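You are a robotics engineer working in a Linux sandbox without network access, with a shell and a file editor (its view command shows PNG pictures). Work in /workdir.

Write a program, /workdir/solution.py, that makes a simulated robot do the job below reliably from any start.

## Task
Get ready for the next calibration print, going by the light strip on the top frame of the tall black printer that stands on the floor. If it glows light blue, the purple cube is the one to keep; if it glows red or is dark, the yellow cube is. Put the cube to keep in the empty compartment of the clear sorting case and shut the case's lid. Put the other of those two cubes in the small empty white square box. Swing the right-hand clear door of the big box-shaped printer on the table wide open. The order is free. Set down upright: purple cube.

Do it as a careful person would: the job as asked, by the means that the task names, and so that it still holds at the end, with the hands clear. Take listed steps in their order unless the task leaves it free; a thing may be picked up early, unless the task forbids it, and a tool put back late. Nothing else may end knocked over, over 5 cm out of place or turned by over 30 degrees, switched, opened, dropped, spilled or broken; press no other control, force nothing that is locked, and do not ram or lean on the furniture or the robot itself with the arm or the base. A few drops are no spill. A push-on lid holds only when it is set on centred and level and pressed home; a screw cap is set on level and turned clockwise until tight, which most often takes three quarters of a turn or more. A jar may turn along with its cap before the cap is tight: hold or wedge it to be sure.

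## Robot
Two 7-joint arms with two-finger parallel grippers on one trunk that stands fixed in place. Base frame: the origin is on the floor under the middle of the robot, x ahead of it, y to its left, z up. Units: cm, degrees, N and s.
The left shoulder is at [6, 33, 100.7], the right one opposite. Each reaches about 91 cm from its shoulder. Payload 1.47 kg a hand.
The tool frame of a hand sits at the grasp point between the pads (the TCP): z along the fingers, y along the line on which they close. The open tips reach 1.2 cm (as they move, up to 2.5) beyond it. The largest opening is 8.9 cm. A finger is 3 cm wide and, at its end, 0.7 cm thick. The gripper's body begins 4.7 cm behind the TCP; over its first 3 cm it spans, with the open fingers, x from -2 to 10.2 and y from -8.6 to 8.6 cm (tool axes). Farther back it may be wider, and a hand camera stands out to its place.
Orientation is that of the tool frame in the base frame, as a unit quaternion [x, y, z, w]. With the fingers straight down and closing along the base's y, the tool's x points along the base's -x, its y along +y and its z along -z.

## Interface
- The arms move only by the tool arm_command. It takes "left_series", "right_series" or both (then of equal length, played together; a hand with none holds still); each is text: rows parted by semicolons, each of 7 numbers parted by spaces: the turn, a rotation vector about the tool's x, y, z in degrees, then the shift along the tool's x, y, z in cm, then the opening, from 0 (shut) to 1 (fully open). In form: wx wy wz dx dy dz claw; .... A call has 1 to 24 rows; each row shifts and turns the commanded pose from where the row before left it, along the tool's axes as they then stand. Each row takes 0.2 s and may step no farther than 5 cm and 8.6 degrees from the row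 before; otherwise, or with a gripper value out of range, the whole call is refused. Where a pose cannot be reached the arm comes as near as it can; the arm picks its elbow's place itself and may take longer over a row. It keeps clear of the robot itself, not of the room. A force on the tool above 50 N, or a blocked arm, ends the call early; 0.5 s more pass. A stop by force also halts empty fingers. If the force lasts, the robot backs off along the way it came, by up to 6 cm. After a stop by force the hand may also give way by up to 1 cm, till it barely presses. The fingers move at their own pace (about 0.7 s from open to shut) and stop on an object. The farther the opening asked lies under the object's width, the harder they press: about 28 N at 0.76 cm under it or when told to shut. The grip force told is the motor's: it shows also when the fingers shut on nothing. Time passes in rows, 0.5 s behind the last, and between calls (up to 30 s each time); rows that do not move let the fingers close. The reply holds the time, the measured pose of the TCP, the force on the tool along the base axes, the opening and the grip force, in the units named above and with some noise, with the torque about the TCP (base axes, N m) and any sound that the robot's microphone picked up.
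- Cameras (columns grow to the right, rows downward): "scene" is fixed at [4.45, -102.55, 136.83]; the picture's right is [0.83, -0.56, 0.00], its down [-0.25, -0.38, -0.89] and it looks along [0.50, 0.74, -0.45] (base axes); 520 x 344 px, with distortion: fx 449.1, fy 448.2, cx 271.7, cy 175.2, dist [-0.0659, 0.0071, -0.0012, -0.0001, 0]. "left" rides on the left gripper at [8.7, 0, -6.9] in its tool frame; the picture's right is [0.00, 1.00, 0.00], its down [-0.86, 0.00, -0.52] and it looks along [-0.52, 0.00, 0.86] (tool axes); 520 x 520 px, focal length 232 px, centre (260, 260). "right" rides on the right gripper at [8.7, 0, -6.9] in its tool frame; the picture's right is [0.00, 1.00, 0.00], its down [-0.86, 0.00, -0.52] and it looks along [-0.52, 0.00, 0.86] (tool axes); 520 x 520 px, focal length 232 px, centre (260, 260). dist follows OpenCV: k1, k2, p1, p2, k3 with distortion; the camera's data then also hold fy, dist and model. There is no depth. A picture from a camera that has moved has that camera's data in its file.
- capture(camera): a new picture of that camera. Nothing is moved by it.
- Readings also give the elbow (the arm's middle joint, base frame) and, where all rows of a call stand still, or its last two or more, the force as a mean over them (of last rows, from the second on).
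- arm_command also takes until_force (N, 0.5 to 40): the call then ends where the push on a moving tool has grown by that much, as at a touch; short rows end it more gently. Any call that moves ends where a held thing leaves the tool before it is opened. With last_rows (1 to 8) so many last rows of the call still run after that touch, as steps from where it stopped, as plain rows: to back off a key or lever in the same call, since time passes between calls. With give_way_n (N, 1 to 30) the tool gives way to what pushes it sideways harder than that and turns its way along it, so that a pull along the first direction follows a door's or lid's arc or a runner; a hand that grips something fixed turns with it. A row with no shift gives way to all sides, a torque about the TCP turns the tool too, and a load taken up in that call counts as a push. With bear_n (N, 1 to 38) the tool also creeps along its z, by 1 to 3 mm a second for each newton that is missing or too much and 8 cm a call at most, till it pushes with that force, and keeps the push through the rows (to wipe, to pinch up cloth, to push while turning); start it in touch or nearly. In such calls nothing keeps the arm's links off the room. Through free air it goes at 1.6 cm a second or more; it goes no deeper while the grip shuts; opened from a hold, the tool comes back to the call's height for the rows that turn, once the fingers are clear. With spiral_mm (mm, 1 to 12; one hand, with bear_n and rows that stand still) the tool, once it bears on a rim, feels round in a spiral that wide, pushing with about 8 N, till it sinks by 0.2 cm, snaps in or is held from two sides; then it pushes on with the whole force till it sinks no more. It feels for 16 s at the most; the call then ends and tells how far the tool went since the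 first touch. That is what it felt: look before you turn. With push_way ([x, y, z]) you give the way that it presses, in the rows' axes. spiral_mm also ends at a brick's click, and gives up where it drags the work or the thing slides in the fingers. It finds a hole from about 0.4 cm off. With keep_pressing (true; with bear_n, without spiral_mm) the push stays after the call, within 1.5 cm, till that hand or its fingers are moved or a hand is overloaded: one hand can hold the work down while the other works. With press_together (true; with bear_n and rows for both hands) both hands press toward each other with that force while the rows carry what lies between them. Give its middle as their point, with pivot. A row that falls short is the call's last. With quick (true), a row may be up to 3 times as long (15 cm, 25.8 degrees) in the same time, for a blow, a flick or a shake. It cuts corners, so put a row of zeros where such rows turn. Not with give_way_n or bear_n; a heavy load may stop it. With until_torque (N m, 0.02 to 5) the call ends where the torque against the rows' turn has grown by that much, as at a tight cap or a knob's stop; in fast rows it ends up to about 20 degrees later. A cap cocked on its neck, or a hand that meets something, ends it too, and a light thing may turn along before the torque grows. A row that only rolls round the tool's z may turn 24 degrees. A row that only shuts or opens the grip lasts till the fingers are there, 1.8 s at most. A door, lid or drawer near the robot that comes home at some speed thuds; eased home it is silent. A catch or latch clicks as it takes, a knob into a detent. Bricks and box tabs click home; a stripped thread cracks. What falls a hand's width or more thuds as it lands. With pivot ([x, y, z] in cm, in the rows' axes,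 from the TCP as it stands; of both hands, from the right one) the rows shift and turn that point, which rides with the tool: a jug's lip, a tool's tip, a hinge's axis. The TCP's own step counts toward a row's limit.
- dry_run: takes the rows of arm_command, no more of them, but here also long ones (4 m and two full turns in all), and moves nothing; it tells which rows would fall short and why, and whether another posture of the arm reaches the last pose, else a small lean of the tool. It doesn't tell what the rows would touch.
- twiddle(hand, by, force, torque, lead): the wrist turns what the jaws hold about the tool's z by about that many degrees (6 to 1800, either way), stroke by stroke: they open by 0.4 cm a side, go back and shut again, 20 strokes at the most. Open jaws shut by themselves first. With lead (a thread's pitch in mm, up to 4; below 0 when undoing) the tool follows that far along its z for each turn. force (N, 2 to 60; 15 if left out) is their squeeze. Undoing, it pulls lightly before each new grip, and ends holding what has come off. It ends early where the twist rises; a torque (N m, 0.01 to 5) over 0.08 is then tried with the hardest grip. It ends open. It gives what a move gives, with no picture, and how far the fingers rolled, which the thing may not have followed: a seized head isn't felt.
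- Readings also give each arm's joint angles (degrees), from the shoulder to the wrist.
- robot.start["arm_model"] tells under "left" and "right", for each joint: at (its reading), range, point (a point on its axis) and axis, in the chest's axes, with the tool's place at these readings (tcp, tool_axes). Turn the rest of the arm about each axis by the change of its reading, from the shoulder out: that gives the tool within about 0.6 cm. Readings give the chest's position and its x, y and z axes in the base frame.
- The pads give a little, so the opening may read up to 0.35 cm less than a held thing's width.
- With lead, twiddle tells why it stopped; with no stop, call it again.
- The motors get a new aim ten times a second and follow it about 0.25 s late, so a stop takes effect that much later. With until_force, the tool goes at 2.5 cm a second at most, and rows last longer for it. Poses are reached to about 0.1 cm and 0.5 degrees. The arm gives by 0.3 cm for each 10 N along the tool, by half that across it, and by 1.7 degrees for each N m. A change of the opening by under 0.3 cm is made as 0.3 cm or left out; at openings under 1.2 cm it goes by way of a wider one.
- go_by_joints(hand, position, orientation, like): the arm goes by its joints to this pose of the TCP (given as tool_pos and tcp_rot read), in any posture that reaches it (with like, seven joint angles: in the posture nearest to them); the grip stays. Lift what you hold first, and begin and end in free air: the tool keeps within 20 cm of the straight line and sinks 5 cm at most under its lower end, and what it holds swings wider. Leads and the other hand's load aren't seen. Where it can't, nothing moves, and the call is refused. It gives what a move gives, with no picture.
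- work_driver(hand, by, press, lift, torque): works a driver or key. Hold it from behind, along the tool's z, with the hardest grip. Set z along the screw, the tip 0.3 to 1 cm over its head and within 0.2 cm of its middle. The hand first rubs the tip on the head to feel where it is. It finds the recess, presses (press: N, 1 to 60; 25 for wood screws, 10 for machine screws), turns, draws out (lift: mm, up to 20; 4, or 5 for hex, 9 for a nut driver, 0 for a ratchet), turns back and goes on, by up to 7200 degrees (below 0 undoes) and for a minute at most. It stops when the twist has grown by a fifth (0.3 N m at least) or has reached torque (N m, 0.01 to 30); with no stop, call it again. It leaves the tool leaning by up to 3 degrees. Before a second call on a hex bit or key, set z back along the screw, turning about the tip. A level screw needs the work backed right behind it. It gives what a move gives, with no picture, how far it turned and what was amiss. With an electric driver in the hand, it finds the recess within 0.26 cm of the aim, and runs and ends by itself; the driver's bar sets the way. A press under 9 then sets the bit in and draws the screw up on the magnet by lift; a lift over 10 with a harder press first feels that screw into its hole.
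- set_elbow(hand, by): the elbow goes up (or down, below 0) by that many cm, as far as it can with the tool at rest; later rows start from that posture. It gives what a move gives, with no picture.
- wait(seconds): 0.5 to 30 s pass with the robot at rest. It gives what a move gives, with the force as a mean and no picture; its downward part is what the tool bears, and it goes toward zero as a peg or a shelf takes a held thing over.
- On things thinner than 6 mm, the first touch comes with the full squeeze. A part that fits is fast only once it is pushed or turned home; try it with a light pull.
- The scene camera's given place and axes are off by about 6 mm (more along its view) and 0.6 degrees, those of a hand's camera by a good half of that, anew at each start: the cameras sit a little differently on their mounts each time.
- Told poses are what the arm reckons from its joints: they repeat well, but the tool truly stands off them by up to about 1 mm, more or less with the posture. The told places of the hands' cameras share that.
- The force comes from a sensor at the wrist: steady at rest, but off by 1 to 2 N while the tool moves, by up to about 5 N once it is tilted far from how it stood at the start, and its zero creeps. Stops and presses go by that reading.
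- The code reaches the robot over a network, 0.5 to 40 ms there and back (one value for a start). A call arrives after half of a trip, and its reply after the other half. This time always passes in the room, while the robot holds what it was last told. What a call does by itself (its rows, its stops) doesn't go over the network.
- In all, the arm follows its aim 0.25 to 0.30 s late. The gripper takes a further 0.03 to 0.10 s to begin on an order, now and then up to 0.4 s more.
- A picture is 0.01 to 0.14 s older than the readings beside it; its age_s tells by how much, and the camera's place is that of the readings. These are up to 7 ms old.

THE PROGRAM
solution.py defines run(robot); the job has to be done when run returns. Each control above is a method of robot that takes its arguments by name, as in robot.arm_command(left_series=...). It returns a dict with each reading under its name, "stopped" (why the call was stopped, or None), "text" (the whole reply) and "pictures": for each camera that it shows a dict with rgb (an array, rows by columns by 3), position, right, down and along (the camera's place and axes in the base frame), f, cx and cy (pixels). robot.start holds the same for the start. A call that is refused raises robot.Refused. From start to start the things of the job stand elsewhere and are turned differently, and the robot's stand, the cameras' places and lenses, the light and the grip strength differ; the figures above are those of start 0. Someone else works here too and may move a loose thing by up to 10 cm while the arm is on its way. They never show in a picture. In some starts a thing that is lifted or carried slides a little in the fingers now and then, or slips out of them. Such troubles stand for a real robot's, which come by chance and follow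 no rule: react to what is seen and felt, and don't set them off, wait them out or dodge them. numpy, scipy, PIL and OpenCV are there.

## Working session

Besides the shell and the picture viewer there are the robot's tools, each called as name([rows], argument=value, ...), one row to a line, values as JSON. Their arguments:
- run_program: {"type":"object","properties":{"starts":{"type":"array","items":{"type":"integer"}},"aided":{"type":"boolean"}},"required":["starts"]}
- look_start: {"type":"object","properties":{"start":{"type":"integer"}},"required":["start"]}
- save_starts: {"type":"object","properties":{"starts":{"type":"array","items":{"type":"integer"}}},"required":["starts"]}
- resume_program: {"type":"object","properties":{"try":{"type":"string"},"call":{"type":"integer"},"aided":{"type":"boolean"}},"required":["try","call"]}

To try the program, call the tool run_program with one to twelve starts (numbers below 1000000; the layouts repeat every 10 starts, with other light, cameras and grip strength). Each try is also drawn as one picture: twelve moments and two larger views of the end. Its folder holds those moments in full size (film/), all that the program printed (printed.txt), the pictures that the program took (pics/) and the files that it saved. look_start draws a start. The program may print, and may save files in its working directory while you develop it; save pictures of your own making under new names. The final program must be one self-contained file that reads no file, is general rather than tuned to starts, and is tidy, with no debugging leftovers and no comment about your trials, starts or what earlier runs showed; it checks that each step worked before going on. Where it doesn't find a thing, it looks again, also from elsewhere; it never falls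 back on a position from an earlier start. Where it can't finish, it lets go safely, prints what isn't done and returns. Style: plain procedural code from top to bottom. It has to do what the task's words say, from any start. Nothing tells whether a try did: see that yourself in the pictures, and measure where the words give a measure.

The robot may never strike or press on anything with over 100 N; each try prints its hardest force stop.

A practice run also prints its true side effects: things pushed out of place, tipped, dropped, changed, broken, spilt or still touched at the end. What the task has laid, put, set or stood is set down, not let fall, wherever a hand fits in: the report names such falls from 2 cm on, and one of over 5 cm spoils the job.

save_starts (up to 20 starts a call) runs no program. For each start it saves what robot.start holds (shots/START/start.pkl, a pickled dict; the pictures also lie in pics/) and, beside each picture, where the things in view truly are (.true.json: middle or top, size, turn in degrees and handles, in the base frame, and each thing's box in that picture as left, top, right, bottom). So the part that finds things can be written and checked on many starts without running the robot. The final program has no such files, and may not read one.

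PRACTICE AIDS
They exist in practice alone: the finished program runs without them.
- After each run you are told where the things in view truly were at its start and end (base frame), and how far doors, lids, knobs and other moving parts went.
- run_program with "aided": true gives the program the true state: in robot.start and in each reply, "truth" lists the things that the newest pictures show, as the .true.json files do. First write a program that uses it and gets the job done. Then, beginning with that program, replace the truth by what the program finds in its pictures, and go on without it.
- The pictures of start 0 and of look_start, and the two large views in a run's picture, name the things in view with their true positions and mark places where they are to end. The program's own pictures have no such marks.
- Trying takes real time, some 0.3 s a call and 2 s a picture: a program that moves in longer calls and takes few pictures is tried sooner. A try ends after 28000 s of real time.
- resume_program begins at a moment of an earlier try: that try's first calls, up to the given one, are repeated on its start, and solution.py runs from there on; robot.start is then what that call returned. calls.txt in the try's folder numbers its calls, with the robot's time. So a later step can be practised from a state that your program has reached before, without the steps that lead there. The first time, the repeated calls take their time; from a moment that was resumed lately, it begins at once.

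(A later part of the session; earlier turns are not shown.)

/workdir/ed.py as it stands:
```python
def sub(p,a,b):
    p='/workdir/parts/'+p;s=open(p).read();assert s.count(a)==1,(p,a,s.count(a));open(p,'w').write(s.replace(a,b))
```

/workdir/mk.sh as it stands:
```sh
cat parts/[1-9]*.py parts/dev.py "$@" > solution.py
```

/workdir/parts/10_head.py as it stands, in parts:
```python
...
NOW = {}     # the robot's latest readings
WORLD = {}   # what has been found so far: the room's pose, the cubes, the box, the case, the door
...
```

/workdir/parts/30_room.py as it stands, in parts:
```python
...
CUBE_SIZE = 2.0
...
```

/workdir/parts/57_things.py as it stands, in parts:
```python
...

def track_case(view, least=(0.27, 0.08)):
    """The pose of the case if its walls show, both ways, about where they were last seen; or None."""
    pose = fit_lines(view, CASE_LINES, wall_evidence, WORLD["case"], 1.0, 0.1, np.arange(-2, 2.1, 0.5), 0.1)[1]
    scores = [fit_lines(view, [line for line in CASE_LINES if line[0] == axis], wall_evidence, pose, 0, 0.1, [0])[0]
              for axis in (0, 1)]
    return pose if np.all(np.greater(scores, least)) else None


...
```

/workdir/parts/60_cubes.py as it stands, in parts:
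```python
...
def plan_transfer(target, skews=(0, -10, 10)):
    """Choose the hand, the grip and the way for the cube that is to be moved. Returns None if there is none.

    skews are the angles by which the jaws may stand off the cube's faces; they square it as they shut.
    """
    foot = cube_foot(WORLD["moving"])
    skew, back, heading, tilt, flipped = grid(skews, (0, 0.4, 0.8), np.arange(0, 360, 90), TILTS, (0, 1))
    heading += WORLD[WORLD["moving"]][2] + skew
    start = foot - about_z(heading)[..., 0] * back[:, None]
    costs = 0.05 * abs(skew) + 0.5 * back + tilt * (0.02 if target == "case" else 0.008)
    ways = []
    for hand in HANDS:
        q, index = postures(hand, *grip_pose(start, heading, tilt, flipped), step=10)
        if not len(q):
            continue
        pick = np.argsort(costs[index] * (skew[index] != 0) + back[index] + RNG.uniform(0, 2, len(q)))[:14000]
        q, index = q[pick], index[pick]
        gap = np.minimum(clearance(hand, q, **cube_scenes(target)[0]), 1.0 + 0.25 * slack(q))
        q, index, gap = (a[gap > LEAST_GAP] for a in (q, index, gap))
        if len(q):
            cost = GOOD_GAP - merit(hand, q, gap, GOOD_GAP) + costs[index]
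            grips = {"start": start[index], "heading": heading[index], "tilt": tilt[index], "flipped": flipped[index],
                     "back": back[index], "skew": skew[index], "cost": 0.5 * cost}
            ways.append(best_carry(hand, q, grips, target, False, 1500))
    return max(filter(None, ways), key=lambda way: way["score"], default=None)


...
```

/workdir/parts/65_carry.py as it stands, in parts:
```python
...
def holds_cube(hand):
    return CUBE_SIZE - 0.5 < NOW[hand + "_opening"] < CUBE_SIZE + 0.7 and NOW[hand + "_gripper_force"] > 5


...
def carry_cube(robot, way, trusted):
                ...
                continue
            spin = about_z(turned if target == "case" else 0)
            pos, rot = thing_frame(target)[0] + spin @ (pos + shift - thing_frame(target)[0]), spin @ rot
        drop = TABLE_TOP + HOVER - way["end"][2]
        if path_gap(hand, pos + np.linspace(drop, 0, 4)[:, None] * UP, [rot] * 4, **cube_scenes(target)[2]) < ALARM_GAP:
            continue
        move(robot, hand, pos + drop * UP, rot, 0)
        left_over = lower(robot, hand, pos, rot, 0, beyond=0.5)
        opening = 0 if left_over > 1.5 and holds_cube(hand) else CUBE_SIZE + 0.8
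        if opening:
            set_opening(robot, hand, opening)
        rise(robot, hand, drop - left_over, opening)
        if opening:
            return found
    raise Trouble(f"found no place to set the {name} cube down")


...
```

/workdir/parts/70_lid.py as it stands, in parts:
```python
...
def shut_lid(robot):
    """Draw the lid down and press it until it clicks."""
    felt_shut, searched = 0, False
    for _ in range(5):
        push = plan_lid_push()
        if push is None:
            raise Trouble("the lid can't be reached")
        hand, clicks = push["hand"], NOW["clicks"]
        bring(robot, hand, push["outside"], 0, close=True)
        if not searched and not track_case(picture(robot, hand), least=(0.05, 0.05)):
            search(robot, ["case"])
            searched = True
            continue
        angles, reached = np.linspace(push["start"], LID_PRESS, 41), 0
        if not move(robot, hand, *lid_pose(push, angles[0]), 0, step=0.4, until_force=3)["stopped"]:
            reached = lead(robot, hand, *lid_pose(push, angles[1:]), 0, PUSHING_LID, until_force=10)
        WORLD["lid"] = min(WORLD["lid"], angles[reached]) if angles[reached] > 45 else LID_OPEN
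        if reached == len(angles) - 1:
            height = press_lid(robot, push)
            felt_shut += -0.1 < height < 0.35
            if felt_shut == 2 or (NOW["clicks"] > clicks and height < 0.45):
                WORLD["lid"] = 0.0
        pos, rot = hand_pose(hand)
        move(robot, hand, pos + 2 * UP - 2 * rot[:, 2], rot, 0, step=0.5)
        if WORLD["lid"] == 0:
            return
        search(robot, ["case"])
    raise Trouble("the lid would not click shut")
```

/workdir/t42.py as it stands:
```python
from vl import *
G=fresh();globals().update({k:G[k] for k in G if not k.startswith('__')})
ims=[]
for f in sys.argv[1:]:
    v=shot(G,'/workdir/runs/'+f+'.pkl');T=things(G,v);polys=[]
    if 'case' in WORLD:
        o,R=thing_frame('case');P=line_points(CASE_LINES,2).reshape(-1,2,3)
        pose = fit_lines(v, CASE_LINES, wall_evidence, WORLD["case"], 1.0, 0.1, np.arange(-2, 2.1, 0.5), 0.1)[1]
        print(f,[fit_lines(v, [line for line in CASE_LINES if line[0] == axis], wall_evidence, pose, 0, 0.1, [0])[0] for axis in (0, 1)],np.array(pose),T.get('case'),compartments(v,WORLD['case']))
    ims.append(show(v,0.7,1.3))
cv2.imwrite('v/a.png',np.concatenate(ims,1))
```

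run_program(starts=[36,37], aided=true)

```text
start 36: the program ran to its end; ended at 150 s after 88 calls; force stops 0; side effects: none; picture: runs/018_start36/film.png
truly, at the start (base frame, cm): test cube middle [61.3, -27.2, 73.1], turned -112.0 degrees; sorting case compartment top [67.5, -45.8, 72.3], turned -114.0 degrees; sorting case lid middle [75.4, -46.6, 81.0], turned to 100.0 degrees (shut 0.0, open 170.0); test cube middle [80.1, -27.2, 73.0], turned -18.0 degrees; mould box middle [84.1, -19.9, 73.8], turned 95.0 degrees; cube printer right door middle [54.1, 4.0, 103.7], turned to 0.0 degrees (shut 0.0, open 120.0); delta printer plug middle [49.0, -61.6, 115.9], turned -150.0 degrees; hanging socket bar middle [50.5, -64.0, 124.5], turned -150.0 degrees; cube printer left door middle [54.1, 32.7, 103.7], turned to 0.0 degrees (shut 0.0, open 120.0)
truly, at the end (base frame, cm): test cube middle [64.6, -44.4, 73.4], turned -90.0 degrees; sorting case compartment top [67.2, -45.7, 72.3], turned -114.0 degrees; sorting case lid middle [75.1, -46.6, 81.0], turned to 100.0 degrees (shut 0.0, open 170.0); mould box middle [84.1, -19.9, 73.8], turned 95.0 degrees; cube printer right door middle [54.1, 4.0, 103.7], turned to 0.0 degrees (shut 0.0, open 120.0); sorting case middle [68.2, -43.4, 73.1], turned -114.0 degrees; slot nut middle [66.1, -39.7, 72.5], turned -114.0 degrees; cap bolt middle [62.0, -48.8, 72.7], turned -114.0 degrees; slot nut middle [68.8, -41.0, 72.5], turned -106.0 degrees; cap bolt middle [64.7, -50.1, 72.7], turned -106.0 degrees; slot nut middle [72.0, -42.4, 72.5], turned -98.0 degrees; cap bolt middle [68.2, -35.2, 72.7], turned -114.0 degrees; cap bolt middle [70.9, -36.4, 72.7], turned -106.0 degrees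; cap bolt middle [74.1, -37.9, 72.7], turned -98.0 degrees; printed post middle [82.0, -50.0, 79.5], turned -106.0 degrees; hexagon tile middle [88.0, -45.0, 72.1], turned -90.0 degrees
truly, parts that move: sorting case lid turns from 0 (shut) to 170 (open) degrees: 100 at the start, 100 to 100 on the way, 100 at the end; cube printer right door turns from 0 (shut) to 120 (open) degrees: 0 at the start, 0 to 0 on the way, 0 at the end; cube printer left door turns from 0 (shut) to 120 (open) degrees: 0 at the start, 0 to 0 on the way, 0 at the end; cube printer bed slides from -40 (shut) to 340 (open) mm: 0.1 at the start, 0.1 to 0.1 on the way, 0.1 at the end
The light strip is light blue, so the purple cube is the one to keep.
The job is done.

start 37: the program ran to its end; ended at 182 s after 100 calls; force stops 0; side effects: none; picture: runs/018_start37/film.png
truly, at the start (base frame, cm): test cube middle [71.5, -27.0, 73.1], turned -154.0 degrees; sorting case compartment top [67.5, -45.8, 72.3], turned -114.0 degrees; sorting case lid middle [75.4, -46.6, 81.0], turned to 100.0 degrees (shut 0.0, open 170.0); test cube middle [66.4, -25.5, 73.0], turned -76.0 degrees; mould box middle [86.9, -25.8, 73.8], turned 26.0 degrees; cube printer right door middle [54.1, 4.0, 103.7], turned to 0.0 degrees (shut 0.0, open 120.0); delta printer plug middle [49.0, -61.6, 115.9], turned -150.0 degrees; hanging socket bar middle [50.5, -64.0, 124.5], turned -150.0 degrees; cube printer left door middle [54.1, 32.7, 103.7], turned to 0.0 degrees (shut 0.0, open 120.0)
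truly, at the end (base frame, cm): test cube middle [64.5, -44.4, 73.4], turned -138.0 degrees; sorting case compartment top [67.1, -45.7, 72.3], turned -115.0 degrees; sorting case lid middle [75.0, -46.5, 81.0], turned to 100.0 degrees (shut 0.0, open 170.0); test cube middle [86.8, -25.8, 73.4], turned -86.0 degrees; mould box middle [86.9, -25.8, 73.8], turned 26.0 degrees; cube printer right door middle [54.1, 4.0, 103.7], turned to 0.0 degrees (shut 0.0, open 120.0); sorting case middle [68.1, -43.4, 73.1], turned -115.0 degrees; slot nut middle [65.9, -39.7, 72.5], turned -115.0 degrees; cap bolt middle [61.8, -48.8, 72.7], turned -115.0 degrees; slot nut middle [68.7, -40.9, 72.5], turned -107.0 degrees; cap bolt middle [64.5, -50.0, 72.7], turned -107.0 degrees; slot nut middle [71.9, -42.4, 72.5], turned -99.0 degrees; cap bolt middle [67.7, -51.5, 72.7], turned -99.0 degrees; cap bolt middle [68.0, -35.1, 72.7], turned -115.0 degrees; cap bolt middle [70.8, -36.4, 72.7], turned -107.0 degrees; printed post middle [82.0, -50.0, 79.5], turned -106.0 degrees
truly, parts that move: sorting case lid turns from 0 (shut) to 170 (open) degrees: 100 at the start, 100 to 100 on the way, 100 at the end; cube printer right door turns from 0 (shut) to 120 (open) degrees: 0 at the start, 0 to 0 on the way, 0 at the end; cube printer left door turns from 0 (shut) to 120 (open) degrees: 0 at the start, 0 to 0 on the way, 0 at the end
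The light strip is light blue, so the purple cube is the one to keep.
SEARCH t=138 ['case']
The job is done.
```

```bash
cd /workdir && for s in 36 37; do grep -E "rows 1 .*|plan_transfer|held|seen|take_cube" runs/018_start$s/log.txt | grep -v picture | cut -c1-210; done; grep -B1 -A12 "replan_carry \['case'\]" runs/018_start36/log.txt | grep "t=" | cut -c1-200
```

```text
   seen box [ 83.94 -20.1    6.  ] e0.25 | case [ 74.17 -46.12 155.72] e0.13 | green [ 72.03 -23.07  90.32] | purple [ 61.33 -27.25  67.03] e0.06 | yellow [ 80.13 -27.27 -19.  ] e0.07
>> plan_transfer ['box'] {'score': (0.71), 'hand': 'right', 'target': 'box', 'start': ([ 79.54, -27.81,  72.  ]), 'heading': (43.0), 'tilt': (25.0), 'flipped': (0.0), 'back': (0.8), 'skew': (-28.0), 'cost': (2.
  t=40.2 arm r [ 58.78 -37.44  93.99] -98 -38 82 132 85 48 -79 F [0.3, 0.5, -0.4] o 3.4 g 0.0 rows 1   
   seen box [ 84.03 -19.89   5.  ] e0.07 | green [ 72.04 -22.96  90.14] e0.06 | yellow [ 80.09 -27.14 -16.15] e0.06
  t=54.6 arm r [ 79.05 -28.24  79.83] -16 55 24 73 0 37 129 F [0.1, 1.2, -0.1] o 3.4 g 0.0 rows 1   
  t=61.8 arm r [ 79.08 -28.18  75.34] -15 59 22 73 0 32 128 F [0.2, 1.2, -0.1] o 0.0 g 22.7 rows 1   
  t=63.0 arm r [ 79.08 -28.18  75.33] -15 59 22 73 0 32 128 F [0.2, 1.1, -0.2] o 3.4 g 0.2 rows 1   
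>> take_cube [] False 0.5s
  t=66.1 arm r [ 79.02 -28.21  79.83] -16 54 24 74 -1 36 130 F [0.3, 0.9, -0.5] o 4.4 g 0.0 rows 1   
   seen box [ 83.83 -19.91   4.  ] e0.27 | green [ 72.03 -23.01  90.79] e0.03 | yellow [ 87.12 -27.6   72.75] e0.13
>> plan_transfer ['box'] {'score': (1.41), 'hand': 'right', 'target': 'box', 'start': ([ 87.12, -27.6 ,  72.  ]), 'heading': (370.75), 'tilt': (30.0), 'flipped': (1.0), 'back': (0.0), 'skew': (28.0), 'cost': (1
  t=68.5 arm r [ 79.02 -28.21  79.83] -16 54 24 74 -1 36 130 F [0.2, 0.9, -0.4] o 3.4 g 0.0 rows 1   
   seen box [ 84.14 -20.08   5.  ] e0.19 | yellow [ 87.18 -27.63  75.51] e0.07
  t=83.0 arm r [ 86.45 -27.79  79.88] 1 63 3 57 5 29 -15 F [0.0, 0.4, -0.2] o 3.4 g 0.1 rows 1   
  t=90.1 arm r [ 86.35 -27.85  75.23] 0 69 3 55 5 26 -16 F [0.2, 0.3, -0.1] o 2.68 g 27.9 rows 1   
>> take_cube [] True 0.7s
   seen box [ 84.13 -19.98   7.  ] e0.09
   held [-0.37  0.06  2.33] tilt 0
  t=97.8 arm r [ 83.36 -20.34  79.76] 0 59 12 66 4 27 -30 F [0.3, 0.9, -0.1] o 2.68 g 27.8 rows 1   
  t=105.7 arm r [ 83.37 -20.33  75.6 ] 0 64 12 64 4 24 -30 F [0.2, 0.7, -0.2] o 2.76 g 0.2 rows 1   
  t=108.6 arm r [ 83.36 -20.32  79.82] 0 59 12 66 4 27 -29 F [0.2, 0.7, -0.4] o 4.36 g 0.0 rows 1   
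   seen box [ 84.13 -19.98   7.  ] e0.09 | yellow [ 84.15 -19.9    2.69] e0.05
>> plan_transfer ['case'] {'score': (2.86), 'hand': 'right', 'target': 'case', 'start': ([ 61.33, -27.25,  72.  ]), 'heading': (219.03), 'tilt': (0.0), 'flipped': (0.0), 'back': (0.0), 'skew': (-28.0), 'cost': 
  t=111.6 arm r [ 83.36 -20.31  79.82] 0 59 12 66 4 27 -29 F [0.3, 0.7, -0.4] o 3.36 g 0.0 rows 1   
   seen green [ 72.   -22.93  90.41] e0.07 | purple [ 61.37 -27.2  -20.61] e0.07
  t=124.2 arm r [ 61.31 -27.2   79.37] -11 30 19 107 -13 44 -26 F [0.3, -0.2, 0.2] o 3.36 g 0.0 rows 1   
  t=131.0 arm r [ 61.34 -27.26  74.85] -10 36 17 107 -15 39 -24 F [0.2, -0.1, 0.1] o 2.68 g 28.0 rows 1   
>> take_cube [] True 0.7s
   seen case [ 74.35 -45.98 155.72] e0.13
   held [-0.02  0.01  1.82] tilt 0
  t=139.0 arm r [ 64.64 -44.37  79.43] -27 37 19 95 -16 49 -66 F [0.0, 0.0, -0.2] o 2.68 g 27.7 rows 1   
  t=146.8 arm r [ 64.7  -44.39  75.15] -26 42 18 95 -17 44 -66 F [-0.1, 0.0, -0.1] o 2.84 g 0.2 rows 1   
  t=149.9 arm r [ 64.64 -44.34  79.45] -27 37 19 95 -15 48 -67 F [0.2, 0.0, -0.2] o 4.44 g 0.1 rows 1   
   seen case [ 74.03 -45.95 155.72] e0.17 | purple [ 64.71 -44.32  -0.1 ] e0.14
   seen box [ 86.67 -25.78  26.  ] e0.23 | green [ 71.97 -22.99   3.12] | purple [ 71.48 -26.96 116.29] e0.04 | yellow [ 66.43 -25.49  16.36] e0.03
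   seen box [ 86.72 -25.65  26.  ] e0.24 | case [ 74.35 -45.74 156.64] e0.37 | green [ 72.01 -22.9   -0.37] e0.10 | purple [ 71.53 -26.91  27.9 ] e0.09 | yellow [ 66.45 -25.45  12.04] e0.07
>> plan_transfer ['box'] {'score': (2.19), 'hand': 'right', 'target': 'box', 'start': ([ 66.45, -25.45,  72.  ]), 'heading': (40.04), 'tilt': (30.0), 'flipped': (1.0), 'back': (0.0), 'skew': (28.0), 'cost': (1.
  t=53.6 arm r [ 65.23 -34.45  96.76] -12 15 4 102 24 52 -123 F [0.1, -0.1, 0.2] o 3.4 g 0.1 rows 1   
   seen box [ 86.67 -25.78  25.  ] e0.23 | green [ 71.95 -22.96  89.96] e0.07 | purple [ 71.46 -26.92  26.5 ] e0.09 | yellow [ 66.39 -25.42  12.52] e0.08
  t=60.4 arm r [ 65.78 -25.97  79.86] 5 28 0 114 57 19 -86 F [0.2, -0.4, -0.2] o 3.4 g 0.0 rows 1   
  t=67.5 arm r [ 65.75 -26.    75.35] 1 35 5 112 63 15 -95 F [0.2, -0.1, 0.2] o 2.68 g 27.7 rows 1   
>> take_cube [] True 0.4s
   seen box [ 86.81 -25.83  27.  ] e0.10
   held [-0.48  0.04  2.41] tilt 0
  t=76.8 arm r [ 86.15 -26.2   79.92] 8 67 -12 50 38 40 -48 F [0.4, -0.2, 0.1] o 2.68 g 28.0 rows 1   
  t=84.4 arm r [ 86.04 -26.19  75.78] 7 71 -11 49 38 36 -49 F [0.2, 0.0, -0.2] o 2.83 g 0.1 rows 1   
  t=87.4 arm r [ 86.05 -26.18  79.78] 8 66 -12 51 37 39 -48 F [0.1, -0.2, -0.1] o 4.44 g 0.0 rows 1   
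   seen box [ 86.94 -25.87  28.  ] e0.08 | yellow [ 86.78 -25.74   2.7 ] e0.06
>> plan_transfer ['case'] {'score': (2.91), 'hand': 'right', 'target': 'case', 'start': ([ 71.46, -26.92,  72.  ]), 'heading': (268.5), 'tilt': (0.0), 'flipped': (1.0), 'back': (0.0), 'skew': (-28.0), 'cost': (
  t=90.1 arm r [ 86.05 -26.18  79.78] 8 66 -12 51 37 39 -48 F [0.0, 0.0, -0.2] o 3.44 g 0.1 rows 1   
   seen box [ 86.54 -25.97  29.  ] e0.40 | green [ 71.96 -23.01  92.08] e0.04 | purple [ 71.48 -26.92  26.06] e0.08 | yellow [ 86.78 -25.74   2.7 ] e0.06
  t=103.5 arm r [ 71.5  -27.    79.35] 17 49 -17 74 16 58 89 F [0.3, 0.4, 0.1] o 3.44 g 0.0 rows 1   
  t=110.6 arm r [ 71.48 -26.89  74.96] 17 53 -16 75 16 53 88 F [0.1, 0.4, 0.3] o 2.68 g 27.4 rows 1   
>> take_cube [] True 0.5s
   seen 
   held [-0.03  0.03  1.89] tilt 1
  t=127.3 arm r [ 56.09 -28.07  79.32] 25 22 -20 120 12 39 86 F [0.2, 0.6, 0.0] o 2.68 g 27.8 rows 1   
  t=134.9 arm r [ 55.96 -28.06  74.96] 23 28 -17 120 15 33 84 F [0.1, 0.6, 0.4] o 2.76 g 0.0 rows 1   
  t=138.1 arm r [ 56.03 -28.07  79.48] 25 22 -20 120 11 39 87 F [0.0, 0.5, 0.0] o 4.37 g 0.0 rows 1   
   seen green [ 71.6  -23.04   0.32] e0.40 | purple [ 55.95 -28.02  27.86] e0.09
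   seen box [ 86.36 -26.06  27.  ] e0.60 | case [ 74.19 -45.95 156.14] e0.18 | purple [ 56.06 -28.11  28.43] e0.16 | yellow [ 86.78 -25.74   2.7 ] e0.06
>> plan_transfer ['case'] {'score': (3.08), 'hand': 'right', 'target': 'case', 'start': ([ 56.06, -28.11,  72.  ]), 'heading': (56.43), 'tilt': (0.0), 'flipped': (0.0), 'back': (0.0), 'skew': (28.0), 'cost': (0
  t=149.4 arm r [ 65.43 -36.99  91.61] 21 21 -23 103 -11 47 141 F [0.1, 0.5, -0.1] o 3.36 g 0.0 rows 1   
   seen purple [ 55.89 -27.98  27.63] e0.12
  t=155.2 arm r [ 55.88 -27.93  79.43] 20 21 -15 120 9 38 123 F [0.0, 0.2, 0.0] o 3.36 g 0.0 rows 1   
  t=162.3 arm r [ 55.88 -28.    74.92] 19 27 -13 121 12 32 121 F [0.2, 0.2, 0.2] o 2.68 g 27.6 rows 1   
>> take_cube [] True 0.6s
   seen 
   held [-0.01 -0.02  1.89] tilt 0
  t=170.8 arm r [ 64.39 -44.45  79.34] 1 37 -15 96 12 48 95 F [0.3, 0.3, 0.0] o 2.68 g 28.0 rows 1   
  t=178.4 arm r [ 64.59 -44.41  75.19] 1 41 -14 96 13 43 94 F [0.3, 0.4, 0.0] o 2.76 g 0.2 rows 1   
  t=181.5 arm r [ 64.54 -44.35  79.36] 2 37 -15 96 12 48 95 F [0.2, 0.3, -0.2] o 4.37 g 0.1 rows 1   
   seen purple [ 64.5  -44.34  42.16] e0.06
  t=135.9 arm r [ 63.06 -36.37  79.44] -20 33 19 103 -14 46 -48 F [0.1, 0.3, -0.1] o 2.68 g 27.8 rows 8   
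  t=137.9 arm r [ 64.49 -44.48  79.42] -27 37 19 96 -16 48 -67 F [0.1, 0.4, 0.3] o 2.68 g 28.1 rows 7   
  t=139.0 arm r [ 64.64 -44.37  79.43] -27 37 19 95 -16 49 -66 F [0.0, 0.0, -0.2] o 2.68 g 27.7 rows 1   
  t=141.4 arm r [ 64.69 -44.37  76.95] -26 40 18 95 -16 47 -66 F [-0.2, -0.1, -0.1] o 2.68 g 28.1 rows 9 {'until_force': 4}  
  t=145.5 arm r [ 64.73 -44.4   75.16] -26 42 18 95 -17 44 -66 F [0.2, 0.0, 0.0] o 2.68 g 27.6 rows 19 {'until_force': 2.5} row 18 (right hand): the force on the tool changed by as much as was asked 
  t=146.8 arm r [ 64.7  -44.39  75.15] -26 42 18 95 -17 44 -66 F [-0.1, 0.0, -0.1] o 2.84 g 0.2 rows 1   
  t=149.0 arm r [ 64.65 -44.34  79.45] -27 37 19 95 -15 48 -67 F [0.3, 0.0, -0.1] o 2.84 g 0.0 rows 8   
```

```bash
cd /workdir && grep -n "picture" runs/018_start37/log.txt | tr '\n' ' '; python3 t42.py 018_start37/shot02 018_start37/shot08 018_start37/shot12 2>&1 | cut -c1-250; python3 - <<'E'
import cv2;im=cv2.imread('/workdir/v/a.png');cv2.imwrite('/workdir/v/a.png',cv2.resize(im,None,fx=.8,fy=.8,interpolation=cv2.INTER_AREA))
E
```

```text
21:  picture 1 right ['look', 'read_strip'] 32:  picture 2 right ['look', 'search'] 36:  picture 3 right ['look', 'search'] 45:  picture 4 right ['take_cube', 'g'] 58:  picture 5 right ['carry_cube', 'g'] 69:  picture 6 right ['put_cube', 'attempt'] 80:  picture 7 right ['take_cube', 'g'] 92:  picture 8 right ['carry_cube', 'g'] 108:  picture 9 right ['put_cube', 'attempt'] 115:  picture 10 right ['look', 'search'] 121:  picture 11 right ['take_cube', 'g'] 133:  picture 12 right ['carry_cube', 'g'] 144:  picture 13 right ['put_cube', 'attempt'] 018_start37/shot08 [np.float32(0.22345528), np.float32(0.21334933)] [ 73.95 -45.89 155.64] [ 74.3  -46.1  155.75   0.  ] (array([0.  , 0.31, 0.77, 1.  ]),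 array([0.  , 0.1 , 0.  , 0.17]))
018_start37/shot12 [np.float32(0.23856588), np.float32(0.20755763)] [ 73.88 -45.92 155.64] [ 74.3  -46.1  155.75   0.  ] (array([0.  , 0.29, 0.76, 1.  ]), array([0.  , 0.1 , 0.  , 0.18]))
```

View /workdir/v/a.png

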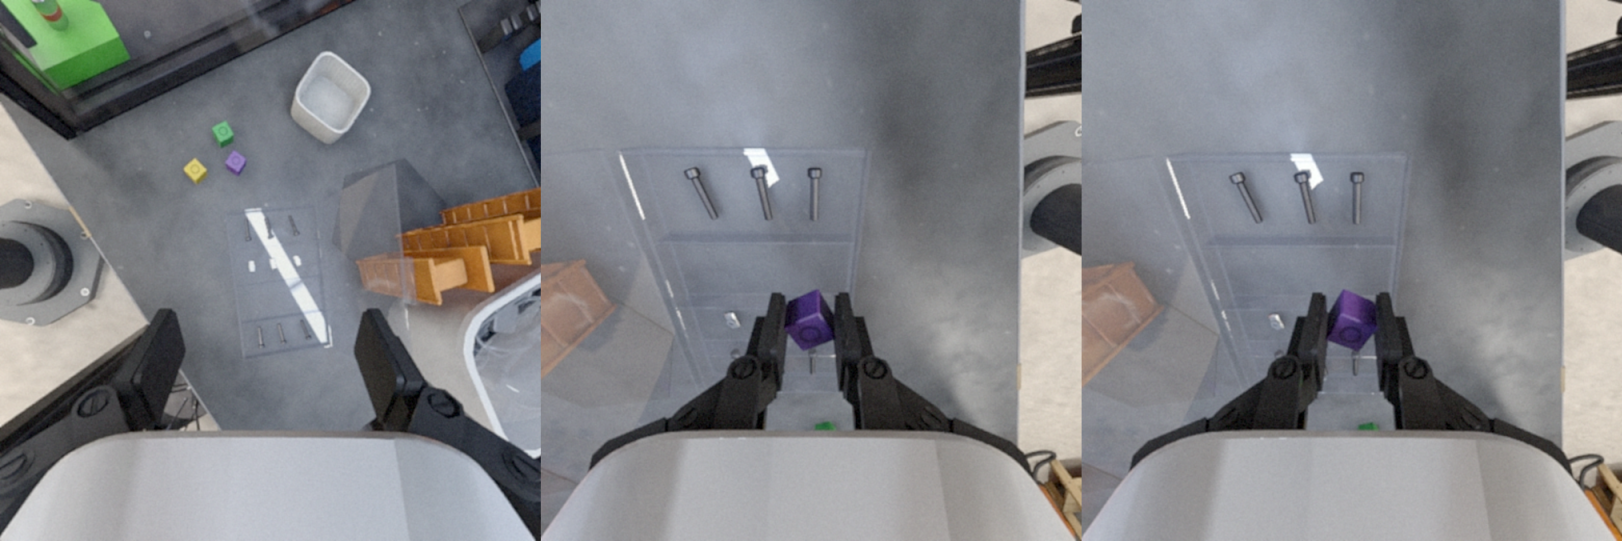

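```bash
cd /workdir && python3 - <<'E'
import sys;sys.path.insert(0,'/workdir')
from ed import sub
sub('57_things.py','''def track_case(view, least=(0.27, 0.08)):
    """The pose of the case if its walls show, both ways, about where they were last seen; or None."""''','''def track_case(view, faint=0.36):
    """The pose of the case if its walls show, both ways, about where they were last seen; or None.

    Walls that show only faintly confirm the old pose without changing it.
    """''')
sub('57_things.py','''    return pose if np.all(np.greater(scores, least)) else None
''','''    if scores[0] > 0.27 and scores[1] > 0.12:
        return pose
    return WORLD["case"] if sum(scores) > faint and min(scores) > 0.04 else None
''')
sub('70_lid.py','least=(0.05, 0.05)','faint=0.1')
sub('60_cubes.py','''skews are the angles by which the jaws may stand off the cube's faces; they square it as they shut.''','''skews are the angles by which the jaws may stand off the cube's faces, so that they take it by two edges.''')
sub('65_carry.py','CUBE_SIZE - 0.5 < NOW[hand + "_opening"] < CUBE_SIZE + 0.7','0.75 < NOW[hand + "_opening"] / CUBE_SIZE < 1.5')
sub('65_carry.py','''else CUBE_SIZE + 0.8
''','''else max(NOW[hand + "_opening"], CUBE_SIZE) + 0.7
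''')
E
sh mk.sh
```

```text
(no output)
```

run_program(starts=[32,34,35,36,38,39], aided=true)

```text
start 32: the program ran to its end; ended at 319 s after 182 calls; force stops 0; side effects: none; picture: runs/019_start32/film.png
truly, at the start (base frame, cm): test cube middle [58.6, 52.7, 73.1], turned 7.0 degrees; sorting case compartment top [73.0, 43.7, 72.3], turned -69.0 degrees; sorting case lid middle [79.2, 48.7, 81.0], turned to 100.0 degrees (shut 0.0, open 170.0); test cube middle [53.6, 62.7, 73.0], turned -168.0 degrees; mould box middle [69.1, 72.3, 73.8], turned 166.0 degrees; cube printer right door middle [28.3, 69.4, 103.7], turned to 0.0 degrees (shut 0.0, open 120.0); delta printer plug middle [71.1, 19.5, 115.9], turned -105.0 degrees
truly, at the end (base frame, cm): test cube middle [69.9, 42.3, 73.3], turned -69.0 degrees; sorting case compartment top [72.9, 43.7, 72.3], turned -69.0 degrees; sorting case lid middle [71.8, 45.9, 74.5], turned to 0.9 degrees (shut 0.0, open 170.0); test cube middle [69.3, 72.9, 73.4], turned 165.0 degrees; mould box middle [69.1, 72.3, 73.8], turned 166.0 degrees; cube printer right door middle [33.4, 42.8, 103.7], turned to 116.2 degrees (shut 0.0, open 120.0); delta printer plug middle [71.1, 19.5, 115.9], turned -105.0 degrees; hanging socket bar middle [73.9, 18.8, 124.5], turned -105.0 degrees; printer manual middle [74.3, -41.7, 95.3], turned -33.0 degrees
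truly, parts that move: sorting case lid turns from 0 (shut) to 170 (open) degrees: 100 at the start, 0.7 to 100 on the way, 0.9 at the end; cube printer right door turns from 0 (shut) to 120 (open) degrees: 0 at the start, 0 to 116.2 on the way, 116.2 at the end; cube printer left door turns from 0 (shut) to 120 (open) degrees: 0 at the start, 0 to 0 on the way, 0 at the end; delta printer left carriage slides from -110 (shut) to 320 (open) mm: -0 at the start, -0 to -0 on the way, -0 at the end; delta printer left yoke turns from -60 (shut) to 60 (open) degrees: -0 at the start, -0 to -0 on the way, -0 at the end; cube printer bed slides from -40 (shut) to 340 (open) mm: 0.1 at the start, 0.1 to 0.1 on the way, 0.1 at the end
The light strip is light blue, so the purple cube is the one to keep.
The job is done.

start 34: the program ran to its end; ended at 281 s after 153 calls; force stops 0; side effects: none; picture: runs/019_start34/film.png
truly, at the start (base frame, cm): test cube middle [63.3, -27.1, 73.1], turned -122.0 degrees; sorting case compartment top [67.5, -45.8, 72.3], turned -114.0 degrees; sorting case lid middle [75.4, -46.6, 81.0], turned to 100.0 degrees (shut 0.0, open 170.0); test cube middle [68.2, -19.7, 73.0], turned -150.0 degrees; mould box middle [85.9, -23.0, 73.8], turned 87.0 degrees; cube printer right door middle [54.1, 4.1, 103.7], turned to 0.0 degrees (shut 0.0, open 120.0); delta printer plug middle [49.0, -61.6, 115.9], turned -150.0 degrees; hanging socket bar middle [50.5, -64.0, 124.5], turned -150.0 degrees; cube printer left door middle [54.1, 32.7, 103.7], turned to 0.0 degrees (shut 0.0, open 120.0)
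truly, at the end (base frame, cm): test cube middle [64.3, -44.2, 73.3], turned -114.0 degrees; sorting case compartment top [67.4, -45.7, 72.3], turned -114.0 degrees; sorting case lid middle [68.2, -43.4, 74.5], turned to 0.9 degrees (shut 0.0, open 170.0); test cube middle [85.7, -23.0, 73.4], turned 105.0 degrees; mould box middle [85.9, -23.0, 73.8], turned 87.0 degrees; cube printer right door middle [38.8, -18.1, 103.7], turned to 115.0 degrees (shut 0.0, open 120.0); cube printer left door middle [54.1, 32.7, 103.7], turned to 0.0 degrees (shut 0.0, open 120.0); delta printer plug middle [49.0, -61.6, 115.9], turned -150.0 degrees; hanging socket bar middle [50.5, -64.0, 124.5], turned -150.0 degrees
truly, parts that move: sorting case lid turns from 0 (shut) to 170 (open) degrees: 100 at the start, 0.6 to 100.1 on the way, 0.9 at the end; cube printer right door turns from 0 (shut) to 120 (open) degrees: 0 at the start, 0 to 115 on the way, 115 at the end; cube printer left door turns from 0 (shut) to 120 (open) degrees: 0 at the start, 0 to 0 on the way, 0 at the end; cube printer bed slides from -40 (shut) to 340 (open) mm: 0.1 at the start, 0.1 to 0.1 on the way, 0.1 at the end
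The light strip is light blue, so the purple cube is the one to keep.
STOP t=68 stopped in row 7 (right hand): the held thing left the tool; the commanded pose is now the measured one
The job is done.

start 35: the program ran to its end; ended at 395 s after 214 calls; force stops 0; side effects: none; picture: runs/019_start35/film.png
truly, at the start (base frame, cm): test cube middle [79.2, -22.2, 73.1], turned -26.0 degrees; sorting case compartment top [72.5, -50.8, 72.3], turned -114.0 degrees; sorting case lid middle [80.4, -51.6, 81.0], turned to 100.0 degrees (shut 0.0, open 170.0); test cube middle [84.6, -23.8, 73.0], turned 124.0 degrees; mould box middle [91.9, -34.5, 73.8], turned -98.0 degrees; cube printer right door middle [59.1, -1.0, 103.7], turned to 0.0 degrees (shut 0.0, open 120.0); cube printer left door middle [59.1, 27.7, 103.7], turned to 0.0 degrees (shut 0.0, open 120.0)
truly, at the end (base frame, cm): test cube middle [69.6, -49.5, 73.4], turned 66.0 degrees; sorting case compartment top [72.5, -50.8, 72.3], turned -114.0 degrees; sorting case lid middle [73.3, -48.4, 74.5], turned to 0.9 degrees (shut 0.0, open 170.0); test cube middle [92.2, -34.4, 73.4], turned 165.0 degrees; mould box middle [91.9, -34.5, 73.8], turned -98.0 degrees; cube printer right door middle [43.9, -23.4, 103.7], turned to 116.2 degrees (shut 0.0, open 120.0); delta printer plug middle [54.0, -66.6, 115.9], turned -150.0 degrees; hanging socket bar middle [55.5, -69.0, 124.5], turned -150.0 degrees
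truly, parts that move: sorting case lid turns from 0 (shut) to 170 (open) degrees: 100 at the start, 0.6 to 100 on the way, 0.9 at the end; cube printer right door turns from 0 (shut) to 120 (open) degrees: 0 at the start, 0 to 116.3 on the way, 116.2 at the end; cube printer left door turns from 0 (shut) to 120 (open) degrees: 0 at the start, 0 to 0 on the way, 0 at the end; cube printer bed slides from -40 (shut) to 340 (open) mm: 0.1 at the start, 0.1 to 0.1 on the way, 0.1 at the end
The light strip is light blue, so the purple cube is the one to keep.
SEARCH t=94 ['box']
SEARCH t=112 ['yellow']
ERROR t=121 case 4.8
MOVED t=121 case [ 79.31 -50.99 155.49] [ 77.38 -55.55 155.99]
ERROR t=143 case 4.8
ERROR t=222 case 4.8
SEARCH t=243 ['case']
MOVED t=250 case [ 77.29 -55.5  155.99] [ 79.22 -50.99 156.49]
ERROR t=250 yellow 27.3
MOVED t=250 yellow [ 92.3  -34.29  73.79] [102.4  -59.7   30.14]
The job is done.

start 36: the program ran to its end; ended at 234 s after 126 calls; force stops 0; side effects: none; picture: runs/019_start36/film.png
truly, at the start (base frame, cm): test cube middle [61.3, -27.2, 73.1], turned -112.0 degrees; sorting case compartment top [67.5, -45.8, 72.3], turned -114.0 degrees; sorting case lid middle [75.4, -46.6, 81.0], turned to 100.0 degrees (shut 0.0, open 170.0); test cube middle [80.1, -27.2, 73.0], turned -18.0 degrees; mould box middle [84.1, -19.9, 73.8], turned 95.0 degrees; cube printer right door middle [54.1, 4.0, 103.7], turned to 0.0 degrees (shut 0.0, open 120.0); delta printer plug middle [49.0, -61.6, 115.9], turned -150.0 degrees; hanging socket bar middle [50.5, -64.0, 124.5], turned -150.0 degrees; cube printer left door middle [54.1, 32.7, 103.7], turned to 0.0 degrees (shut 0.0, open 120.0)
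truly, at the end (base frame, cm): test cube middle [64.5, -44.5, 73.3], turned -113.0 degrees; sorting case compartment top [67.5, -45.8, 72.3], turned -114.0 degrees; sorting case lid middle [68.3, -43.4, 74.5], turned to 0.9 degrees (shut 0.0, open 170.0); test cube middle [84.1, -19.9, 73.4], turned -60.0 degrees; mould box middle [84.1, -19.9, 73.8], turned 95.0 degrees; cube printer right door middle [38.9, -18.3, 103.7], turned to 115.8 degrees (shut 0.0, open 120.0); cube printer left door middle [54.1, 32.7, 103.7], turned to 0.0 degrees (shut 0.0, open 120.0); delta printer plug middle [49.0, -61.6, 115.9], turned -150.0 degrees; hanging socket bar middle [50.5, -64.0, 124.5], turned -150.0 degrees
truly, parts that move: sorting case lid turns from 0 (shut) to 170 (open) degrees: 100 at the start, 0.6 to 100 on the way, 0.9 at the end; cube printer right door turns from 0 (shut) to 120 (open) degrees: 0 at the start, 0 to 115.9 on the way, 115.8 at the end; cube printer left door turns from 0 (shut) to 120 (open) degrees: 0 at the start, 0 to 0 on the way, 0 at the end; cube printer bed slides from -40 (shut) to 340 (open) mm: 0.1 at the start, 0.1 to 0.1 on the way, 0.1 at the end
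The light strip is light blue, so the purple cube is the one to keep.
The job is done.

start 38: the program ran to its end; ended at 251 s after 134 calls; force stops 0; side effects: none; picture: runs/019_start38/film.png
truly, at the start (base frame, cm): test cube middle [69.2, -26.9, 73.1], turned 76.0 degrees; sorting case compartment top [67.5, -45.8, 72.3], turned -114.0 degrees; sorting case lid middle [75.4, -46.6, 81.0], turned to 100.0 degrees (shut 0.0, open 170.0); test cube middle [64.4, -26.2, 73.0], turned 58.0 degrees; mould box middle [87.7, -22.7, 73.8], turned 115.0 degrees; cube printer right door middle [54.1, 4.0, 103.7], turned to 0.0 degrees (shut 0.0, open 120.0); delta printer plug middle [49.0, -61.6, 115.9], turned -150.0 degrees; hanging socket bar middle [50.5, -64.0, 124.5], turned -150.0 degrees; cube printer left door middle [54.1, 32.7, 103.7], turned to 0.0 degrees (shut 0.0, open 120.0)
truly, at the end (base frame, cm): test cube middle [64.4, -44.6, 73.3], turned 67.0 degrees; sorting case compartment top [67.4, -45.7, 72.3], turned -114.0 degrees; sorting case lid middle [68.2, -43.3, 74.5], turned to 0.9 degrees (shut 0.0, open 170.0); test cube middle [87.8, -22.7, 73.4], turned 15.0 degrees; mould box middle [87.7, -22.7, 73.8], turned 115.0 degrees; cube printer right door middle [38.8, -18.2, 103.7], turned to 115.5 degrees (shut 0.0, open 120.0); cube printer left door middle [54.1, 32.7, 103.7], turned to 0.0 degrees (shut 0.0, open 120.0); delta printer plug middle [49.0, -61.6, 115.9], turned -150.0 degrees; hanging socket bar middle [50.5, -64.0, 124.5], turned -150.0 degrees
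truly, parts that move: sorting case lid turns from 0 (shut) to 170 (open) degrees: 100 at the start, 0.7 to 100 on the way, 0.9 at the end; cube printer right door turns from 0 (shut) to 120 (open) degrees: 0 at the start, 0 to 115.5 on the way, 115.5 at the end; cube printer left door turns from 0 (shut) to 120 (open) degrees: 0 at the start, 0 to 0 on the way, 0 at the end; cube printer print head slides from 0 (shut) to 360 (open) mm: -0 at the start, -0 to -0 on the way, -0 at the end; cube printer bed slides from -40 (shut) to 340 (open) mm: 0.1 at the start, 0.1 to 0.1 on the way, 0.1 at the end
The light strip is light blue, so the purple cube is the one to keep.
The job is done.

start 39: the program ran to its end; ended at 248 s after 132 calls; force stops 0; side effects: none; picture: runs/019_start39/film.png
truly, at the start (base frame, cm): test cube middle [61.2, -32.1, 73.1], turned 33.0 degrees; sorting case compartment top [67.5, -50.8, 72.3], turned -114.0 degrees; sorting case lid middle [75.4, -51.6, 81.0], turned to 100.0 degrees (shut 0.0, open 170.0); test cube middle [68.9, -24.2, 73.0], turned -33.0 degrees; mould box middle [83.8, -30.1, 73.8], turned 177.0 degrees; cube printer right door middle [54.1, -1.0, 103.7], turned to 0.0 degrees (shut 0.0, open 120.0); delta printer plug middle [49.0, -66.6, 115.9], turned -150.0 degrees; hanging socket bar middle [50.5, -69.0, 124.5], turned -150.0 degrees; cube printer left door middle [54.1, 27.7, 103.7], turned to 0.0 degrees (shut 0.0, open 120.0)
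truly, at the end (base frame, cm): test cube middle [64.4, -49.6, 73.3], turned 66.0 degrees; sorting case compartment top [67.4, -50.8, 72.3], turned -114.0 degrees; sorting case lid middle [68.2, -48.4, 74.5], turned to 0.9 degrees (shut 0.0, open 170.0); test cube middle [83.8, -30.3, 73.4], turned -45.0 degrees; mould box middle [83.8, -30.1, 73.8], turned 177.0 degrees; cube printer right door middle [38.8, -23.2, 103.7], turned to 115.2 degrees (shut 0.0, open 120.0); cube printer left door middle [54.1, 27.7, 103.7], turned to 0.0 degrees (shut 0.0, open 120.0); delta printer plug middle [49.0, -66.6, 115.9], turned -150.0 degrees; hanging socket bar middle [50.5, -69.0, 124.5], turned -150.0 degrees
truly, parts that move: sorting case lid turns from 0 (shut) to 170 (open) degrees: 100 at the start, 0.6 to 100 on the way, 0.9 at the end; cube printer right door turns from 0 (shut) to 120 (open) degrees: 0 at the start, 0 to 115.3 on the way, 115.2 at the end; cube printer left door turns from 0 (shut) to 120 (open) degrees: 0 at the start, 0 to 0 on the way, 0 at the end; cube printer print head slides from 0 (shut) to 360 (open) mm: -0 at the start, -0 to -0 on the way, -0 at the end; cube printer bed slides from -40 (shut) to 340 (open) mm: 0.1 at the start, 0.1 to 0.1 on the way, 0.1 at the end
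The light strip is light blue, so the purple cube is the one to keep.
The job is done.
```

```bash
cd /workdir && grep -v "^  t=" runs/019_start35/log.txt | cut -c1-215 | sed -n 7,80p | grep -v "track_case \[\] None"; echo; grep -B4 -A8 "held thing left" runs/019_start34/log.txt | cut -c1-190
```

```text
  picture 2 right ['look', 'search']
   seen box [ 92.13 -34.42  82.  ] e0.25 | case [ 79.31 -50.99 155.49] e0.11 | green [ 77.26 -27.79   0.53] | purple [ 79.52 -21.92  68.36] e0.43 | yellow [ 84.92 -23.59  28.41] e0.38
>> attempt [] None 3.4s
The light strip is light blue, so the purple cube is the one to keep.
>> plan_transfer ['box'] {'score': (0.95), 'hand': 'right', 'target': 'box', 'start': ([ 84.6 , -23.83,  72.  ]), 'heading': (38.41), 'tilt': (50.0), 'flipped': (1.0), 'back': (0.4), 'skew': (10.0), 'cost': (1.51), 
  picture 3 right ['take_cube', 'g']
   seen box [ 91.92 -34.49  82.  ] e0.02 | yellow [ 84.66 -23.63  32.88] e0.18
>> take_cube [] True 0.4s
>> replan_carry ['box'] {'score': (2.47), 'hand': 'right', 'target': 'box', 'start': ([ 84.29, -23.91,  76.46]), 'heading': (43.14), 'cost': (0.0), 'tilt': (50.0), 'flipped': (1.0), 'back': (0.4), 'end': ([ 92.32, -
  picture 4 right ['carry_cube', 'g']
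   seen 
   held [-1.1   0.03  2.18] tilt 0
>> replan_carry ['table'] {'score': (4.66), 'hand': 'right', 'target': 'table', 'start': ([ 92.33, -34.48,  76.39]), 'heading': (0.41), 'cost': (0.0), 'tilt': (50.0), 'flipped': (1.0), 'back': (0.4), 'end': ([ 64.05
>> carry_cube [] False 1.8s
  picture 5 right ['put_cube', 'attempt']
   seen green [ 77.06 -27.89  -0.94] e0.12 | purple [ 79.32 -22.05  63.59] e0.19 | yellow [ 64.08 -30.28  91.88] e0.12
SEARCH t=94 ['box']
  picture 6 right ['look', 'search']
   seen box [ 92.15 -34.32  82.  ] e0.30 | green [ 77.06 -27.89  -0.94] e0.12 | purple [ 79.46 -21.77  63.41] e0.50
>> plan_transfer ['box'] {'score': (2.24), 'hand': 'right', 'target': 'box', 'start': ([ 64.08, -30.28,  72.  ]), 'heading': (361.88), 'tilt': (45.0), 'flipped': (1.0), 'back': (0.0), 'skew': (0.0), 'cost': (0.58), 
  picture 7 right ['take_cube', 'g']
>> track_case [] ((79.31310919092766), (-50.98594946472953), (155.48705510195632)) 0.2s
   seen box [ 92.39 -34.67  80.  ] e0.52 | case [ 79.31 -50.99 155.49] e0.11 | green [ 77.31 -27.9   88.9 ] e0.32 | purple [ 79.59 -22.05  64.36] e0.42
>> take_cube [] False 0.4s
  picture 8 right ['put_cube', 'attempt']
>> track_case [] ((79.31310919092766), (-50.98594946472953), (155.48705510195632)) 0.2s
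   seen box [ 92.39 -34.67  80.  ] e0.52 | case [ 79.31 -50.99 155.49] e0.11 | green [ 77.31 -27.9   -2.36] e0.33 | purple [ 79.58 -22.05 -24.63] e0.41
SEARCH t=112 ['yellow']
  picture 9 right ['look', 'search']
ERROR t=121 case 4.8
MOVED t=121 case [ 79.31 -50.99 155.49] [ 77.38 -55.55 155.99]
   seen box [ 92.32 -34.46  83.  ] e0.42 | case [ 77.38 -55.55 155.99] e4.84 | green [ 77.29 -27.87  87.15] e0.32 | purple [ 79.56 -22.04  65.35] e0.40 | yellow [ 60.09 -34.38   3.67] e0.14
>> plan_transfer ['box'] {'score': (1.78), 'hand': 'right', 'target': 'box', 'start': ([ 60.09, -34.38,  72.  ]), 'heading': (-6.33), 'tilt': (45.0), 'flipped': (1.0), 'back': (0.0), 'skew': (-10.0), 'cost': (0.97),
  picture 10 right ['take_cube', 'g']
>> track_case [] ((77.38212162434824), (-55.5455939006286), (155.98705510195632)) 0.2s
ERROR t=143 case 4.8
   seen case [ 77.38 -55.55 155.99] e4.84 | green [ 77.42 -27.84  -2.81] e0.45 | purple [ 79.74 -21.92 -25.7 ] e0.61 | yellow [ 60.11 -34.4   93.01] e0.15
>> take_cube [] True 1.7s
>> replan_carry ['box'] {'score': (2.76), 'hand': 'right', 'target': 'box', 'start': ([ 60.13, -34.42,  76.49]), 'heading': (-6.9), 'cost': (0.0), 'tilt': (45.0), 'flipped': (1.0), 'back': (0.0), 'end': ([ 92.32, -3
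  picture 11 right ['carry_cube', 'g']
   seen 
   held [-1.18  0.03  2.06] tilt 1
>> carry_cube [] True 1.3s
  picture 12 right ['put_cube', 'attempt']
   seen box [ 92.02 -34.42  83.  ] e0.14 | yellow [ 92.3  -34.29  73.79] e0.15
>> attempt ['yellow', 'box'] None 16.7s
>> plan_transfer ['case'] {'score': (0.55), 'hand': 'right', 'target': 'case', 'start': ([ 79.53, -22.69,  72.  ]), 'heading': (74.3), 'tilt': (25.0), 'flipped': (0.0), 'back': (0.8), 'skew': (10.0), 'cost': (1.49),
  picture 13 right ['take_cube', 'g']
   seen green [ 76.99 -28.03  90.01] e0.03 | purple [ 79.19 -22.19  63.17] e0.01
>> take_cube [] True 0.9s
>> replan_carry ['case'] {'score': (2.42), 'hand': 'right', 'target': 'case', 'start': ([ 78.95, -22.96,  76.4 ]), 'heading': (72.93), 'cost': (0.0), 'tilt': (25.0), 'flipped': (0.0), 'back': (0.8), 'end': ([ 67.76,
  picture 14 right ['carry_cube', 'g']
>> track_case [] ((77.2907762703609), (-55.504899597526986), (155.98705510195632)) 0.2s
ERROR t=222 case 4.8
   seen case [ 77.29 -55.5  155.99] e4.84
   held [-0.58 -0.01  2.85] tilt 0
>> replan_carry ['table'] {'score': (5.01), 'hand': 'right', 'target': 'table', 'start': ([ 67.75, -53.87,  76.54]), 'heading': (-114.54), 'cost': (0.0), 'tilt': (25.0), 'flipped': (0.0), 'back': (0.8), 'end': ([ 61
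>> carry_cube [] False 1.8s
  picture 15 right ['put_cube', 'attempt']
   seen purple [ 60.96 -33.3   -1.02] e0.19
SEARCH t=243 ['case']
  picture 16 right ['look', 'search']
MOVED t=250 case [ 77.29 -55.5  155.99] [ 79.22 -50.99 156.49]
ERROR t=250 yellow 27.3
MOVED t=250 yellow [ 92.3  -34.29  73.79] [102.4  -59.7   30.14]
   seen box [ 91.79 -34.59  82.  ] e0.14 | case [ 79.22 -50.99 156.49] e0.14 | green [ 77.06 -28.03   2.2 ] | purple [ 60.88 -33.31  88.29] e0.12 | yellow [102.4  -59.7   30.14] e27.27
>> plan_transfer ['case'] {'score': (3.66), 'hand': 'right', 'target': 'case', 'start': ([ 60.88, -33.31,  72.  ]), 'heading': (88.29), 'tilt': (0.0), 'flipped': (0.0), 'back': (0.0), 'skew': (0.0), 'cost': (0.24), 

  t=59.1 arm r [ 68.81 -20.65  79.71] -5 55 14 64 10 72 60 F [0.1, -0.8, -0.4] o 3.44 g 0.0 rows 1   
  t=61.5 arm r [ 68.73 -20.66  77.22] -5 57 14 65 11 69 59 F [0.4, -0.5, -0.1] o 3.44 g 0.1 rows 9 {'until_force': 4}  
  t=65.4 arm r [ 68.72 -20.69  75.27] -4 59 14 64 10 68 59 F [0.1, -0.1, -0.2] o 3.44 g 0.1 rows 17 {'until_force': 2.5}  
  t=66.5 arm r [ 68.76 -20.69  75.28] -4 59 14 64 10 68 59 F [0.0, -0.1, -0.1] o 2.0 g 28.3 rows 1   
  t=68.2 arm r [ 68.8  -20.69  78.88] -5 56 14 64 11 71 60 F [0.3, -0.3, -0.2] o 0.0 g 21.0 rows 8  row 7 (right hand): the held thing left the tool; the commanded pose is no 
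>> take_cube [] False 1.1s
  t=69.4 arm r [ 68.76 -20.69  78.84] -5 56 14 64 11 72 60 F [0.4, -0.2, -0.2] o 4.37 g 0.0 rows 1   
  picture 4 right ['put_cube', 'attempt']
>> track_case [] None 0.2s
   seen green [ 72.05 -23.05  90.48] e0.06 | purple [ 63.37 -27.1   61.2 ] e0.07 | yellow [ 68.19 -20.81  29.55] e0.09
>> plan_transfer ['box'] {'score': (2.37), 'hand': 'right', 'target': 'box', 'start': ([ 68.19, -20.81,  72.  ]), 'heading': (119.55), 'tilt': (25.0), 'flipped': (0.0), 'back': (0.0), 'skew'
  t=72.7 arm r [ 68.76 -20.68  78.85] -5 56 14 64 11 72 60 F [0.3, -0.2, 0.0] o 3.37 g 0.1 rows 1   
  t=76.3 arm r [ 66.67 -23.28  85.12] -8 45 14 71 12 75 59 F [0.4, -0.5, 0.0] o 3.37 g 0.0 rows 15 {'until_force': 12}  
```

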